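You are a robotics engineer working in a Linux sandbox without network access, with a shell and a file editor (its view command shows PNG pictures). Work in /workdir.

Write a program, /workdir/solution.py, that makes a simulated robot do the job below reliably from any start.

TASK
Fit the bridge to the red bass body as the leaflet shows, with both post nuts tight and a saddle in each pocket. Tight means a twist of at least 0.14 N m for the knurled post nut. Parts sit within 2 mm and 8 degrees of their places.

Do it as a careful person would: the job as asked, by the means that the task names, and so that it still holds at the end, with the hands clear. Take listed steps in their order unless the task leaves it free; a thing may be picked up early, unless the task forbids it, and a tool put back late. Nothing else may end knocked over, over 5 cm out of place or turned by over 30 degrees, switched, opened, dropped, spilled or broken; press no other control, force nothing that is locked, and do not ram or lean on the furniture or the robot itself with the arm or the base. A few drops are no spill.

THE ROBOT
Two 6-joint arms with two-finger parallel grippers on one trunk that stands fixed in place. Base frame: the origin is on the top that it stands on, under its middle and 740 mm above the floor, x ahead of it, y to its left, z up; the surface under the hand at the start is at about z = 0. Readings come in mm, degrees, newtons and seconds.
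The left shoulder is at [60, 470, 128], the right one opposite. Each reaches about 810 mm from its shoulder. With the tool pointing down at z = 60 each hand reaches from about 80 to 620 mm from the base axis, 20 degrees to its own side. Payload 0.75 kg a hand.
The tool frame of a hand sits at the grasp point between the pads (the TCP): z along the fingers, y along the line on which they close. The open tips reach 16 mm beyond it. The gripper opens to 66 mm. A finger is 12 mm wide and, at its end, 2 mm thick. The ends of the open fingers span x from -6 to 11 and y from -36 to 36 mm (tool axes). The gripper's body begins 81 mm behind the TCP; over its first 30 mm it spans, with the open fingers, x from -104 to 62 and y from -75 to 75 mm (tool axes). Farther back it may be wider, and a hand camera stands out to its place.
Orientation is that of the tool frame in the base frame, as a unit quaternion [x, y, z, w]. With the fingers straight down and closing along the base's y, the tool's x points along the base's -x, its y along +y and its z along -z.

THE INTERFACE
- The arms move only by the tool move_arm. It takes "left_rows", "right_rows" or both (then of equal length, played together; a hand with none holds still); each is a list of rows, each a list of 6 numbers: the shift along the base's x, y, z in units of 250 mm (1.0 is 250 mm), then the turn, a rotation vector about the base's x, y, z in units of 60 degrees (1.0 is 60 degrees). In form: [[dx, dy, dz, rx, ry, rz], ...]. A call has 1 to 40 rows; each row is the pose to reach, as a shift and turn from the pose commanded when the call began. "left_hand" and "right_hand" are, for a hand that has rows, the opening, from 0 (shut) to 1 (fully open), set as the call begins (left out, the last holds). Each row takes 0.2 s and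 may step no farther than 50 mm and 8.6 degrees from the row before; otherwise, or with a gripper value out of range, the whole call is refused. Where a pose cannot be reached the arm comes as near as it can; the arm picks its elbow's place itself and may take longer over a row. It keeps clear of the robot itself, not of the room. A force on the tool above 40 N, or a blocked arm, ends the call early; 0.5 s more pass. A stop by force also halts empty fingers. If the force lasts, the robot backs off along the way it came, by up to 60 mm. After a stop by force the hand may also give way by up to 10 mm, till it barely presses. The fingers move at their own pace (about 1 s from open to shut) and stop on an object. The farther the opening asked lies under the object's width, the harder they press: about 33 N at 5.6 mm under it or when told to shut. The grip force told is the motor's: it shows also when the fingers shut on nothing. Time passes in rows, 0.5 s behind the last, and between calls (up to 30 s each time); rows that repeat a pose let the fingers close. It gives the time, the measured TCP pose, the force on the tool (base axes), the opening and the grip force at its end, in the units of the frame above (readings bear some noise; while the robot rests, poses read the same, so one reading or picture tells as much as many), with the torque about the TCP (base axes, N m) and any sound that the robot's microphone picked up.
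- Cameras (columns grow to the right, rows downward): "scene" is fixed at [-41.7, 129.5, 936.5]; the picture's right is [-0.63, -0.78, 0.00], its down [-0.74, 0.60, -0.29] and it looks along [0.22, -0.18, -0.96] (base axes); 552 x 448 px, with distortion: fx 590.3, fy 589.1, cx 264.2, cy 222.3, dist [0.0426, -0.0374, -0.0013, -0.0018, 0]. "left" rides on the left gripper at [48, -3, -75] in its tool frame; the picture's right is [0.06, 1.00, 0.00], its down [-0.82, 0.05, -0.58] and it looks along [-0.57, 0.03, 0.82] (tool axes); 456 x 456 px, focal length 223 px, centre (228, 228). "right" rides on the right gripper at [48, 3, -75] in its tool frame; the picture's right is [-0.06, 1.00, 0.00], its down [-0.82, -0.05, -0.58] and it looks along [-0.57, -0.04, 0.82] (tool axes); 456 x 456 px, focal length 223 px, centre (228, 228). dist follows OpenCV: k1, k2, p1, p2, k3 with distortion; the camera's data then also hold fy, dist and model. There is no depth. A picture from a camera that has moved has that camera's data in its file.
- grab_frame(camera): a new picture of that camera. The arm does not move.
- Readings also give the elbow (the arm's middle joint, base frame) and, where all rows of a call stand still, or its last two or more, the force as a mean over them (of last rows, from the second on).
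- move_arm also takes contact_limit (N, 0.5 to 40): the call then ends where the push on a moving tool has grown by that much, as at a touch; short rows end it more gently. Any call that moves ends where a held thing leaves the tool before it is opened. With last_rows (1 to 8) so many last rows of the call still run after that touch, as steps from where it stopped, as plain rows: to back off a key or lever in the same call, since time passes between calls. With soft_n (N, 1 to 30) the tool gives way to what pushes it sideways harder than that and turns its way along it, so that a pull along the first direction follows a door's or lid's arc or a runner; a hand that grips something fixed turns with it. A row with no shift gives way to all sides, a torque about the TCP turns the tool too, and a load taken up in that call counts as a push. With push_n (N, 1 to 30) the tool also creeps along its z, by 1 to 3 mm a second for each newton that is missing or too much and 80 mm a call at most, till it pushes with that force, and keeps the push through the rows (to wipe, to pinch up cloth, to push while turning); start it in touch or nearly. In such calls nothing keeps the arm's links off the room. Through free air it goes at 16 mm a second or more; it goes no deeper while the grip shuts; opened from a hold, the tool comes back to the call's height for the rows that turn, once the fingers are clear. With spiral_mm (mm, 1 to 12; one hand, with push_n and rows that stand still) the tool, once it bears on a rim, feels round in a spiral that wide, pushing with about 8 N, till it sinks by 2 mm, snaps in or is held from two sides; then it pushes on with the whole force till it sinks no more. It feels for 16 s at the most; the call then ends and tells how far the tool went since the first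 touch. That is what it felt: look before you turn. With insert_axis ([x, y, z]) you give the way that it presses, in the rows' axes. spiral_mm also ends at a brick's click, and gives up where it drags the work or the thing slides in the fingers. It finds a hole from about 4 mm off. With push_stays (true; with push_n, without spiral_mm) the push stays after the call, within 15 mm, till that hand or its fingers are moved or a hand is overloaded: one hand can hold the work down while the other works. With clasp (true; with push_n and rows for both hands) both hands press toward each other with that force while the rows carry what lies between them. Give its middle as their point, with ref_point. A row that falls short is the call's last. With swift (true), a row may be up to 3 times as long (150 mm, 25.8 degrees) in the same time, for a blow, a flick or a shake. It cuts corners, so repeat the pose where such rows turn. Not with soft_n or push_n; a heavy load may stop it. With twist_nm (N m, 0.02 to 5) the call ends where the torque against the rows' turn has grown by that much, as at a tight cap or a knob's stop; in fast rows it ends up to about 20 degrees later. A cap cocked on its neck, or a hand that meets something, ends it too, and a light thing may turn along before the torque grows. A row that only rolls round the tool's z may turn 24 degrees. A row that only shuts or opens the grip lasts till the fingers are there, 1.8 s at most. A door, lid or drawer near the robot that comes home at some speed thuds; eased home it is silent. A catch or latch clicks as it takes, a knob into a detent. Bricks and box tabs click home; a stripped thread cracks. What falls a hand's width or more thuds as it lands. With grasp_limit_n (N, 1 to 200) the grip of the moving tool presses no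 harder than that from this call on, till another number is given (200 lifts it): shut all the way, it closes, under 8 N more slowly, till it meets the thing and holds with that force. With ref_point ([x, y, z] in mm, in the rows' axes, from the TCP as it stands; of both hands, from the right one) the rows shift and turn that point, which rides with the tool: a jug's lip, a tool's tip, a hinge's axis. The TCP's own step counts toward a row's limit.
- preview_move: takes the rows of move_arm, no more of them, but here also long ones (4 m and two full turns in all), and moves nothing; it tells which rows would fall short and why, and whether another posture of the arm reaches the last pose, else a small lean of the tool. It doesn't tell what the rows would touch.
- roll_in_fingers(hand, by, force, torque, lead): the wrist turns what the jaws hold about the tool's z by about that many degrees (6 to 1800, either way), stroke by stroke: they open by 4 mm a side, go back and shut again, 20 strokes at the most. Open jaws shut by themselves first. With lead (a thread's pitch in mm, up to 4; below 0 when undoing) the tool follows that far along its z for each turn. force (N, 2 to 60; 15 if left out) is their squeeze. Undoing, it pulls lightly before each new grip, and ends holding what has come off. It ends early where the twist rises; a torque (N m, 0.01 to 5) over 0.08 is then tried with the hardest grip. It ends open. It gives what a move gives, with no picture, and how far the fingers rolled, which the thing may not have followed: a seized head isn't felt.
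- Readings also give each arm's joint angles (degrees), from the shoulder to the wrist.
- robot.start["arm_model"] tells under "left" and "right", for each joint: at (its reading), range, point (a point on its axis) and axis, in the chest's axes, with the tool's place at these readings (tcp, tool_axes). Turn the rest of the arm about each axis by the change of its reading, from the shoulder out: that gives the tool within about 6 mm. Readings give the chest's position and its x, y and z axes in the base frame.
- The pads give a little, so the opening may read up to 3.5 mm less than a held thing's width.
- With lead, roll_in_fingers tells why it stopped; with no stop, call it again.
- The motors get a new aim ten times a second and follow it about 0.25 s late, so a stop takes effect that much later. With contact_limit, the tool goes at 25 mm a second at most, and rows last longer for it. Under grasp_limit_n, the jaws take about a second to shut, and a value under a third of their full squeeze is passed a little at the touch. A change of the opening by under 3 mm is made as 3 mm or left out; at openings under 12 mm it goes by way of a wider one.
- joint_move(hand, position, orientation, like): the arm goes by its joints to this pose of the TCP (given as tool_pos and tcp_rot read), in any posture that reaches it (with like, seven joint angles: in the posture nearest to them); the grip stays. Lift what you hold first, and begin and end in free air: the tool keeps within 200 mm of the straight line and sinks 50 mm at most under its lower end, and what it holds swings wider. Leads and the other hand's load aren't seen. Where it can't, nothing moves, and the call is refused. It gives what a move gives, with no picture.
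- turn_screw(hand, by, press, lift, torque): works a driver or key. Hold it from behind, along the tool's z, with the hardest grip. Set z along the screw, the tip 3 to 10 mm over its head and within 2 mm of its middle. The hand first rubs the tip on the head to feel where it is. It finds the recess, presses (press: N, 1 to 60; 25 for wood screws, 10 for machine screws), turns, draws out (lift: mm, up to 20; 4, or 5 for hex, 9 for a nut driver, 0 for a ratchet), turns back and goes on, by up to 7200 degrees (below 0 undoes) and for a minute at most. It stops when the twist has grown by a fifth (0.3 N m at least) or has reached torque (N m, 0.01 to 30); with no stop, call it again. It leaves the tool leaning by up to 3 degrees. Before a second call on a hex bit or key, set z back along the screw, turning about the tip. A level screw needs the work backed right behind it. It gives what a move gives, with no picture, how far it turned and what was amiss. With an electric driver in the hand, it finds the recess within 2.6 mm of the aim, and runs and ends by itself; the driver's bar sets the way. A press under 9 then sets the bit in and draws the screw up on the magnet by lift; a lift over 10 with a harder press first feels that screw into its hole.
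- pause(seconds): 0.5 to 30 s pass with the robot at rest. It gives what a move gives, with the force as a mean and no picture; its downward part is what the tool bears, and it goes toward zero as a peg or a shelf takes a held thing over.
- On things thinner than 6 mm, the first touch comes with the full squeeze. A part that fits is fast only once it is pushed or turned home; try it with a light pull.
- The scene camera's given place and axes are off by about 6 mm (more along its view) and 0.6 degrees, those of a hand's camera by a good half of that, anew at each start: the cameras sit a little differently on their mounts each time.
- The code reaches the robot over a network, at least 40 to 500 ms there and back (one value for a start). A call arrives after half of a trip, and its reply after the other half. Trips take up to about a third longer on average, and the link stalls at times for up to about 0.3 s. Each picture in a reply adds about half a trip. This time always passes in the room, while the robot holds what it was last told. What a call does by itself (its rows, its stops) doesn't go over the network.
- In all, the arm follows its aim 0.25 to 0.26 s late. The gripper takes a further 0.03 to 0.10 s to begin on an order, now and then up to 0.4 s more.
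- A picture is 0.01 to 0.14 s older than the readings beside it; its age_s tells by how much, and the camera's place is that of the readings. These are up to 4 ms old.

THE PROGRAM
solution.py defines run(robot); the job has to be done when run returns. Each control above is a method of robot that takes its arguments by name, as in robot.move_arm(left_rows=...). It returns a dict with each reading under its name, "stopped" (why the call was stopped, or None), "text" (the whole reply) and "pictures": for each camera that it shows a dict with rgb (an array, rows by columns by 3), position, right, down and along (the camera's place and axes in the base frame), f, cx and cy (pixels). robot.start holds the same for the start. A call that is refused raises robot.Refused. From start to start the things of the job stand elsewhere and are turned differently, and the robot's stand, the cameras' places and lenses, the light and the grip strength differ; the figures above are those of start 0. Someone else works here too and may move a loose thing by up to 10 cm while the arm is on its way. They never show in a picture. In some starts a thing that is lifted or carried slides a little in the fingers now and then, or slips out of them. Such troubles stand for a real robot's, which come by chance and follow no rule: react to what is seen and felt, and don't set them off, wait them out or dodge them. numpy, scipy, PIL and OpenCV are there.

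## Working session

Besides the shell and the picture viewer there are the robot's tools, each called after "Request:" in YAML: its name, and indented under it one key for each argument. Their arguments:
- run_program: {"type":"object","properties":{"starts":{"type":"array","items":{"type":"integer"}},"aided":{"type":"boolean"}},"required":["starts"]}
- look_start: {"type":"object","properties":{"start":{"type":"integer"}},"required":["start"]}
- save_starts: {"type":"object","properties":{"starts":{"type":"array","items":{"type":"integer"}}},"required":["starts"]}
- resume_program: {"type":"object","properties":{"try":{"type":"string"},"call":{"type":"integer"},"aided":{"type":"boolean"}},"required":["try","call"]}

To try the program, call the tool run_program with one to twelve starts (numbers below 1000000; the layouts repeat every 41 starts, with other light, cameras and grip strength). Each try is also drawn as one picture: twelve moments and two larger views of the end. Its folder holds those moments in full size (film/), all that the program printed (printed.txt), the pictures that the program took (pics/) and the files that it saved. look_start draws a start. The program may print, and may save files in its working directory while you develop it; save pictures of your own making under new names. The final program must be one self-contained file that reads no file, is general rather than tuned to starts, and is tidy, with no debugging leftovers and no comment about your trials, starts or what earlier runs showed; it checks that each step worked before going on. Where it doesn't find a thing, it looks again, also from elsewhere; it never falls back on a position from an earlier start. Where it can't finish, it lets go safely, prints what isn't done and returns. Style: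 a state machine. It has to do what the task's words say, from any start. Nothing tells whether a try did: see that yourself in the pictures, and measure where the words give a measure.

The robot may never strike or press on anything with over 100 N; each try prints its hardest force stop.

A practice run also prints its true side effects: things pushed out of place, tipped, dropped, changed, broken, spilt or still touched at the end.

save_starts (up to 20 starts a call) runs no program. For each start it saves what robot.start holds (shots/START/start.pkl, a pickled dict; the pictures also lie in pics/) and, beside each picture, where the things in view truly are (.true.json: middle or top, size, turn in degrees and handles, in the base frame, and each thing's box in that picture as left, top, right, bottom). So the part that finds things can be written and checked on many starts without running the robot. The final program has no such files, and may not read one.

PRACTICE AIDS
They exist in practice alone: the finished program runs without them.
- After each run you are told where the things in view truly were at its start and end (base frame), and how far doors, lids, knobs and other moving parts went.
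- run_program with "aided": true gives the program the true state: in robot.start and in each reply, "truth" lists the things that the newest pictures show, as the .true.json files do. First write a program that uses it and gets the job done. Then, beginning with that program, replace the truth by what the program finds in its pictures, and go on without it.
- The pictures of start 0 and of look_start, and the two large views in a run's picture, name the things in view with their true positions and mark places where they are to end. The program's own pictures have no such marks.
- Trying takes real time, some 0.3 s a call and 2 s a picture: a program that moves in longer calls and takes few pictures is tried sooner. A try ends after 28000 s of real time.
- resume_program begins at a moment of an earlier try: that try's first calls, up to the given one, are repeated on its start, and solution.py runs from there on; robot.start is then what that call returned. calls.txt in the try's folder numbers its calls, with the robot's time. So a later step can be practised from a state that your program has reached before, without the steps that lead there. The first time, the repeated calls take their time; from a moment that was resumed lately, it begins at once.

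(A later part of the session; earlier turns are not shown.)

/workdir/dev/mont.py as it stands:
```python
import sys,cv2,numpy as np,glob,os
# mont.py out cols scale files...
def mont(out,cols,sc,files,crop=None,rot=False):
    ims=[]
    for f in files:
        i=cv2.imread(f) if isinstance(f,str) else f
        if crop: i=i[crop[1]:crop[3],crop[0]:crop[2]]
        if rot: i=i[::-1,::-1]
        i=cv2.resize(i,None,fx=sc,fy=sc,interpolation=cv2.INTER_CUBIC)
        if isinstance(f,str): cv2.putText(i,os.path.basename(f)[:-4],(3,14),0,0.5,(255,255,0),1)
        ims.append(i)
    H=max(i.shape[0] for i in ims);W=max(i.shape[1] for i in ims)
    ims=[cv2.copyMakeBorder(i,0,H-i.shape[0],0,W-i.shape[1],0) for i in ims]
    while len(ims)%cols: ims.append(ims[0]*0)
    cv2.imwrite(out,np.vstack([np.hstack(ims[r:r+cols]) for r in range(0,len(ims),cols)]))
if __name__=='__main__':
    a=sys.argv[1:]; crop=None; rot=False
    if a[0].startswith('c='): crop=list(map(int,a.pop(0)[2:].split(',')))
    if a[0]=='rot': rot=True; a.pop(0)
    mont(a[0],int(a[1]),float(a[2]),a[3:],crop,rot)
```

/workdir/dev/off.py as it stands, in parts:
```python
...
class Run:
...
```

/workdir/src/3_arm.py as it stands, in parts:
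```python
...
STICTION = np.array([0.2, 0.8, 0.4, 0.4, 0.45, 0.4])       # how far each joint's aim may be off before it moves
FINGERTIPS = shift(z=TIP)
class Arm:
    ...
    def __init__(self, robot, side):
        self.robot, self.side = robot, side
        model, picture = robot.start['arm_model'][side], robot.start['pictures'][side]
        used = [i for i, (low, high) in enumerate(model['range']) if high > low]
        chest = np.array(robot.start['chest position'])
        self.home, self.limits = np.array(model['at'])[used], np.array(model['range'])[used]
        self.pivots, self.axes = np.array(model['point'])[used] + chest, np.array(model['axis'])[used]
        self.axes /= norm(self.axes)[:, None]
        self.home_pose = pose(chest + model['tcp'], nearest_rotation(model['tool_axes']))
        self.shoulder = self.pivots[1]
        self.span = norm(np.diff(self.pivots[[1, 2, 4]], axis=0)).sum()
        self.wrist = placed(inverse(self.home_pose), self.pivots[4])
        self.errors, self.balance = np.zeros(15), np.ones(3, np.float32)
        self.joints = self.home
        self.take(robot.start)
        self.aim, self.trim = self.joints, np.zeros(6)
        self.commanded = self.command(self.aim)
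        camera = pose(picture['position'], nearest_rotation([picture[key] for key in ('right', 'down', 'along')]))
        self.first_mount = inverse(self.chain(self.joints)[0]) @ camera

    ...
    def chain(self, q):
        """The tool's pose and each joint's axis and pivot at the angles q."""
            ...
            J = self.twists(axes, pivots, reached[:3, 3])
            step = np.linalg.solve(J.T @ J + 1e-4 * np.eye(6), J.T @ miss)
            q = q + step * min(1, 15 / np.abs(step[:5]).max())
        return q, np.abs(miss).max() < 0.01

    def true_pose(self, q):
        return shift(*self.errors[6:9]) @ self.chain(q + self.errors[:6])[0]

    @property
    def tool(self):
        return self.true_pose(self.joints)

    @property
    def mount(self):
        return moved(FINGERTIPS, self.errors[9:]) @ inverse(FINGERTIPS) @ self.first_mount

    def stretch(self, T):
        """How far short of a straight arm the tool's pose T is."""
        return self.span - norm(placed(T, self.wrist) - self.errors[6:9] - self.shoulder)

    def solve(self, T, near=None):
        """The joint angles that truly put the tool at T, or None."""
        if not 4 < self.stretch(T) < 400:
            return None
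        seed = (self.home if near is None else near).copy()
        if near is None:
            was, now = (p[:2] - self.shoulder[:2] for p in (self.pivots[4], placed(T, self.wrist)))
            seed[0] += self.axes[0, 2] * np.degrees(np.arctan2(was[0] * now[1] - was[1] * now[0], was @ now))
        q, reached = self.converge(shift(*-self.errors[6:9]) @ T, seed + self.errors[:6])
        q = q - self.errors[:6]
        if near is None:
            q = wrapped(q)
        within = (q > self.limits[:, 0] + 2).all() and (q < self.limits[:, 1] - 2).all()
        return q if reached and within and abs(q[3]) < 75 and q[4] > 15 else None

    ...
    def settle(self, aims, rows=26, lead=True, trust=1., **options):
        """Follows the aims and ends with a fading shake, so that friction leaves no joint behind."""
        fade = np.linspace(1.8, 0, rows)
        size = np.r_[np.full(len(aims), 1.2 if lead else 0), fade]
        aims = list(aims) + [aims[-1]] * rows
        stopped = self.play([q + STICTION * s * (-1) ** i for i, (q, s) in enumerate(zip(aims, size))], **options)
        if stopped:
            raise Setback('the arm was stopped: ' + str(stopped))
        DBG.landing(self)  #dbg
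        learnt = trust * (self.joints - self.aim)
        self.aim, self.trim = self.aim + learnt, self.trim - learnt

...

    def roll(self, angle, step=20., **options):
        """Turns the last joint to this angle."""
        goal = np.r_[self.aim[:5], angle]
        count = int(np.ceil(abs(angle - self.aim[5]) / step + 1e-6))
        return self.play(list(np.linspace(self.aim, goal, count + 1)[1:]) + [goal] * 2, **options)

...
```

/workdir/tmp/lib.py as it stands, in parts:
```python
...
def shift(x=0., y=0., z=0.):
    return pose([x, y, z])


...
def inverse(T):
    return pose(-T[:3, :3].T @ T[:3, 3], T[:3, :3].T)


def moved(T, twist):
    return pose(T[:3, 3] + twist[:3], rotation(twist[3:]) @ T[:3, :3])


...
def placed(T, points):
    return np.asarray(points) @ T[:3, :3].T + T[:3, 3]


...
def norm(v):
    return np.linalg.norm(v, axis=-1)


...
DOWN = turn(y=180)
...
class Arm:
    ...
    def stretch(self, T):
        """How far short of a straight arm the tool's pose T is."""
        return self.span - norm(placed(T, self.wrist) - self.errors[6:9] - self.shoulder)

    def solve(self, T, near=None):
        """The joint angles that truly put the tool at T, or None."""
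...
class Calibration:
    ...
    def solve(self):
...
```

```bash
cd /workdir; grep -h -i "left the\|leaves\|stopped: [^N]" runs/*/printed.txt | cut -c1-260 | sort | uniq -c | sort -rn | head -12; cat > tmp/t.py <<'E'
exec(open('dev/off.py').read())
r=Run('017_start23'); j=r.job
for a in j.arms:
    print(a.side,'span',a.span,'wrist',a.wrist,'shoulder',a.shoulder,'axis6',a.axes[5],'tool z',a.home_pose[:3,2], a.limits.tolist())
    for name,p in (('nut',(433,11,76)),('nut hover',(433,11,102)),('sad',(411,8,74)),('bar',(383,11,66)),('bar hover',(383,11,102))):
        T=shift(*p)@DOWN; print('  ',name,round(a.stretch(T),1),a.solve(T))
E
python3 tmp/t.py; sed -n 140,400p runs/017_start23/printed.txt | cut -c1-190 | tail -42
```

```text
      1 <run_path>.Setback: the arm was stopped: stopped in row 4 (right hand): the held thing left the tool; the commanded pose is now the measured one
      1    #313 roll_in_fingers {'hand': 'right', 'by': 90, 'lead': 1.0, 'torque': 0.18} stopped: the twist at the wrist rose to the torque asked for | fingers rolled: 76.0 strokes: 2 stopped: the twist at the wrist rose to the torque asked for
      1    #241 move_arm {'twist_nm': 0.1} stopped: stopped in row 18 (right hand): the torque grew by the amount asked; the commanded pose is now the measured one | right joints allow a turn about the tool's z of: [180.0, -160.0] stopped in row 18 (right hand): the t
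      1    #239 move_arm {'twist_nm': 0.1} stopped: stopped in row 21 (right hand): the torque grew by the amount asked; the commanded pose is now the measured one | right joints allow a turn about the tool's z of: [140.0, -200.0] stopped in row 21 (right hand): the t
      1    #225 move_arm {'twist_nm': 0.12} stopped: stopped in row 9 (right hand): the torque grew by the amount asked; the commanded pose is now the measured one | right joints allow a turn about the tool's z of: [250.0, -90.0] stopped in row 9 (right hand): the tor
      1    #191 move_arm {} stopped: stopped in row 4 (right hand): the held thing left the tool; the commanded pose is now the measured one | right joints allow a turn about the tool's z of: [0.0, -340.0] stopped in row 4 (right hand): the held thing left the tool; t
      1    #161 move_arm {} stopped: stopped in row 9 (right hand): the held thing left the tool; the commanded pose is now the measured one | right joints allow a turn about the tool's z of: [170.0, -180.0] stopped in row 9 (right hand): the held thing left the tool;
      1    #126 roll_in_fingers {'hand': 'right', 'by': 360, 'lead': 1.0, 'force': 15, 'torque': 0.06} stopped: the twist at the wrist rose to the torque asked for | fingers rolled: 105.0 strokes: 4 stopped: the twist at the wrist rose to the torque asked for
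      1     raise Setback('the arm was stopped: ' + str(stopped))
left span 605.9427083636177 wrist [  -0.1     0.01 -199.72] shoulder [ 59.8 470.  128. ] axis6 [ 0.01 -0.01  1.  ] tool z [-0.01  0.01 -1.  ] [[-175.0, 175.0], [-104.0, 70.0], [2.0, 178.0], [-175.0, 175.0], [-105.0, 126.0], [-175.0, 175.0]]
   nut -3.8 None
   nut hover -10.7 None
   sad 7.5 [52.76 55.72 29.31  0.04 94.99 52.71]
   bar 27.9 [54.85 47.72 46.11  0.04 86.2  54.79]
   bar hover 18.3 [54.85 47.62 39.41  0.04 92.99 54.79]
right span 605.8871953214559 wrist [  -0.05   -0.02 -199.73] shoulder [  59.8 -470.   128. ] axis6 [-0.01 -0.01 -1.  ] tool z [-0.01 -0.01 -1.  ] [[-175.0, 175.0], [-104.0, 70.0], [2.0, 178.0], [-175.0, 175.0], [-105.0, 126.0], [-175.0, 175.0]]
   nut -20.6 None
   nut hover -27.2 None
   sad -4.9 None
   bar 10.2 [56.09 54.96 32.33  0.04 92.74 56.05]
   bar hover 0.9 None
#162 in hand 46 1.0 change [ 0.16  0.01  0.87 -0.05 -0.18  0.06] at [ 3.2  -0.07 21.25] width 10.8
#162 site 136 0.84 [ 0.01  0.05  0.76 -0.04  0.11 -0.08]
#162   bar 117 0.79 [ 0.18  0.1   0.02 -0.    0.    0.19]
#162 part from place [ 0.69 -1.43  6.69 -0.07 -0.39  0.03] truth ([293.0, -92.0, 68.0], 90.0, 1, [283.0, -89.0, 52.0])
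#163 pressed [-0.18  0.07  1.72  0.27 -0.02 -0.15]
#164 in hand 36 0.8 change [-0.72 -0.04  0.63  0.03 -1.3  -0.  ] at [ 2.47 -0.12 21.88] width 10.8
#164 site 126 0.82 [-0.28  0.06  0.59 -0.34  0.19 -0.07]
#164   bar 110 0.78 [ 0.08  0.06  0.07 -0.   -0.    0.01]
#164 part from place [ 0.86 -0.12  1.21  0.54 -1.4   0.11] truth ([292.0, -90.0, 63.0], 90.0, 0, [283.0, -89.0, 52.0])
#166 plan nut right 0.1 True [173.01  36.37  18.9    0.     0.     0.  ]
#168 measure nut 62 0.94 [172.1   35.82   0.7    0.03   0.05  -0.  ]
#168 plan nut right 0.1 True [172.6   35.82  18.9    0.     0.     0.  ]
#170 measure nut 57 0.86 [171.94  35.49   1.25   0.06   0.03   0.  ]
#171   land [-2.02  1.74  1.16  0.35 -0.08 -0.09]
#172   land [-0.19  0.65  2.79  0.23 -0.2  -0.11]
#173   land [-0.01  2.56  2.87  0.34 -0.2   0.11]
#174   land [-1.33  0.72 -0.25  0.22  0.04  0.14]
#175   land [ 1.4  -1.09 -0.12 -0.14  0.03 -0.1 ]
#176 measure nut 51 0.77 [172.03  35.78   1.55   0.03   0.04   0.  ]
calls 176 real s 441 cpu 34
Traceback (most recent call last):
  File "solution.py", line 1262, in run
    fetch(job, kind); DBG.checkpoint(job, kind)
    ~~~~~^^^^^^^^^^^
  File "solution.py", line 1253, in fetch
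    job.approach(); job.grasp()
                    ~~~~~~~~~^^
  File "solution.py", line 1018, in grasp
    X = self.resight(arm)
  File "solution.py", line 913, in resight
    fit = self.measure(view, self.part)
  File "solution.py", line 907, in measure
    DBG.show(view, fit, part.kind)  #dbg
    ~~~~~~~~^^^^^^^^^^^^^^^^^^^^^^
  File "solution.py", line 1192, in show
    U = np.vstack([s.fits[id(f.covariance)][1][s.fits[id(f.covariance)][3]] for f in fits] + [np.zeros((0, 2))])
                   ~~~~~~^^^^^^^^^^^^^^^^^^
KeyError: 140548191641232
```

```bash
cd /workdir; cp -r src tmp/src_v1; grep "^E" runs/023_start23/printed.txt | cut -c1-700; python3 - <<'E'
import re
s=open('src/3_arm.py').read()
s=s.replace("""        self.wrist = placed(inverse(self.home_pose), self.pivots[4])
""","""        self.wrist = placed(inverse(self.home_pose), self.pivots[4])
        self.clockwise = np.sign(self.axes[5] @ self.home_pose[:3, 2])
""")
s=s.replace("""    def solve(self, T, near=None):""","""    def in_reach(self, T):
        \"\"\"T, leant about the fingertips as far as it takes to reach it.\"\"\"
        axis = np.cross(T[:3, 3] - self.shoulder, [0, 0, 1])
        for lean in np.arange(0, 12, 0.25):
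            leant = moved(T @ FINGERTIPS, np.r_[0, 0, 0, lean * axis / norm(axis)]) @ inverse(FINGERTIPS)
            if self.stretch(leant) > 9:
                break
        return leant

    def solve(self, T, near=None):""")
s=s.replace("""        fade = np.linspace(1.8, 0, rows)
        size = np.r_[np.full(len(aims), 1.2 if lead else 0), fade]
""","""        swing = norm((self.chain(aims[-1] + STICTION)[0] - self.chain(aims[-1] - STICTION)[0])[:3, 3])
        size = np.r_[np.full(len(aims), 1.2 if lead else 0), np.linspace(min(1.8, 48 / swing), 0, rows)]
""")
s=s.replace("""    def roll(self, angle, step=20., **options):
        \"\"\"Turns the last joint to this angle.\"\"\"
        goal = np.r_[self.aim[:5], angle]
        count = int(np.ceil(abs(angle - self.aim[5]) / step + 1e-6))
""","""    @property
    def rolled(self):
        return self.clockwise * self.aim[5]

    def roll(self, angle, step=20., **options):
        \"\"\"Turns the last joint to this angle, counted clockwise.\"\"\"
        goal = np.r_[self.aim[:5], self.clockwise * angle]
        count = int(np.ceil(abs(angle - self.rolled) / step + 1e-6))
""")
open('src/3_arm.py','w').write(s)
E
ls runs/017_start23/pics | head -50 | tr '\n' ' '
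```

```text
E stroke 167.36450088193376 [-89.0]
E stroke 167.73323447749374 [-61.0]
E stroke 167.5541913880329 [-34.0]
E stroke 167.59767667574658 [-6.0]
E stroke 167.34318473655807 [20.0]
E stroke 30.763784964360305 [-160.0]
E back w 16.5 [-0.02  1.1   4.58] -3.2/-0.07/-0.16/-160 -4.2/-0.10/-0.13/-160 -4.9/-0.38/-0.22/-159 -6.4/0.10/-0.19/-158 -9.3/-0.02/-0.11/-155 -12.6/0.30/-0.13/-152 -15.8/0.55/-0.06/-149 -19.1/0.77/-0.07/-145 -21.9/0.59/0.00/-142 -25.1/0.81/-0.06/-139 -28.0/0.72/-0.03/-136 -31.1/0.76/-0.01/-133
E forth w 16.8 [1.49 1.62 4.41] -28.8/1.53/0.03/-135 -25.7/1.44/0.01/-138 -22.5/1.24/0.05/-142 -19.8/1.53/-0.02/-144 -16.8/1.47/0.03/-147 -14.0/1.70/0.03/-150 -11.3/1.96/0.10/-152 -9.0/1.67/0.11/-154 -7.3/1.96/0.15/-155 -5.4/2.11/0.15/-156 -3.3/1.95/0.16/-158 -1.4/2.11/0.16/-159 0.6/2.07/0.19/-160 2.6/2.14/0.26/-160 4.6/2.08/0.25/-162 6.3/2.37/0.23/-163 8.2/2.53/0.21/-163 10.5/2.21/0.20/-163 12.7/1.98/0.17/-164 15.0/1.71/0.20/-164 16.9/1.84/0.18/-164
E deep w 16.8 [2.72 1.62 0.98] 0.4/1.11/0.11/-164 2.2/1.31/0.20/-164 4.0/1.47/0.16/-164 5.7/1.79/0.17/-164 7.5/1.95/0.32/-164 9.9/1.55/0.15/-165 11.4/2.08/0.30/-165 13.4/2.05/0.26/-165 15.9/1.60/0.21/-165 17.5/1.98/0.26/-165 20.5/0.98/0.16/-166 22.1/1.38/0.19/-166 24.6/0.89/0.11/-166 27.2/0.31/0.05/-166
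E fast w 16.8 [1.44 1.32 2.87] 24.3/0.70/0.07/-166
E [-166.0] [-0.1  -0.38  2.73]
000_left.json 000_left.png 000_right.json 000_right.png 000_scene.json 000_scene.png 004_right.json 004_right.png 006_right.json 006_right.png 009_right.json 009_right.png 011_right.json 011_right.png 016_left.json 016_left.png 018_left.json 018_left.png 021_left.json 021_left.png 023_left.json 023_left.png 026_left.json 026_left.png 028_left.json 028_left.png 031_left.json 031_left.png 035_right.json 035_right.png 039_right.json 039_right.png 042_right.json 042_right.png 046_right.json 046_right.png 049_right.json 049_right.png 059_right.json 059_right.png 063_right.json 063_right.png 066_right.json 066_right.png 070_right.json 070_right.png 077_right.json 077_right.png 080_right.json 080_right.png 
```

```bash
cd /workdir; python3 dev/mont.py tmp/m.png 3 1.0 runs/017_start23/pics/*0[4]_right.png $(ls runs/017_start23/pics/*right.png | sed -n '6,8p;19,20p'); python3 -c "
import cv2; print(cv2.imread('/workdir/tmp/m.png').shape)"
```

```text
(912, 1368, 3)
```

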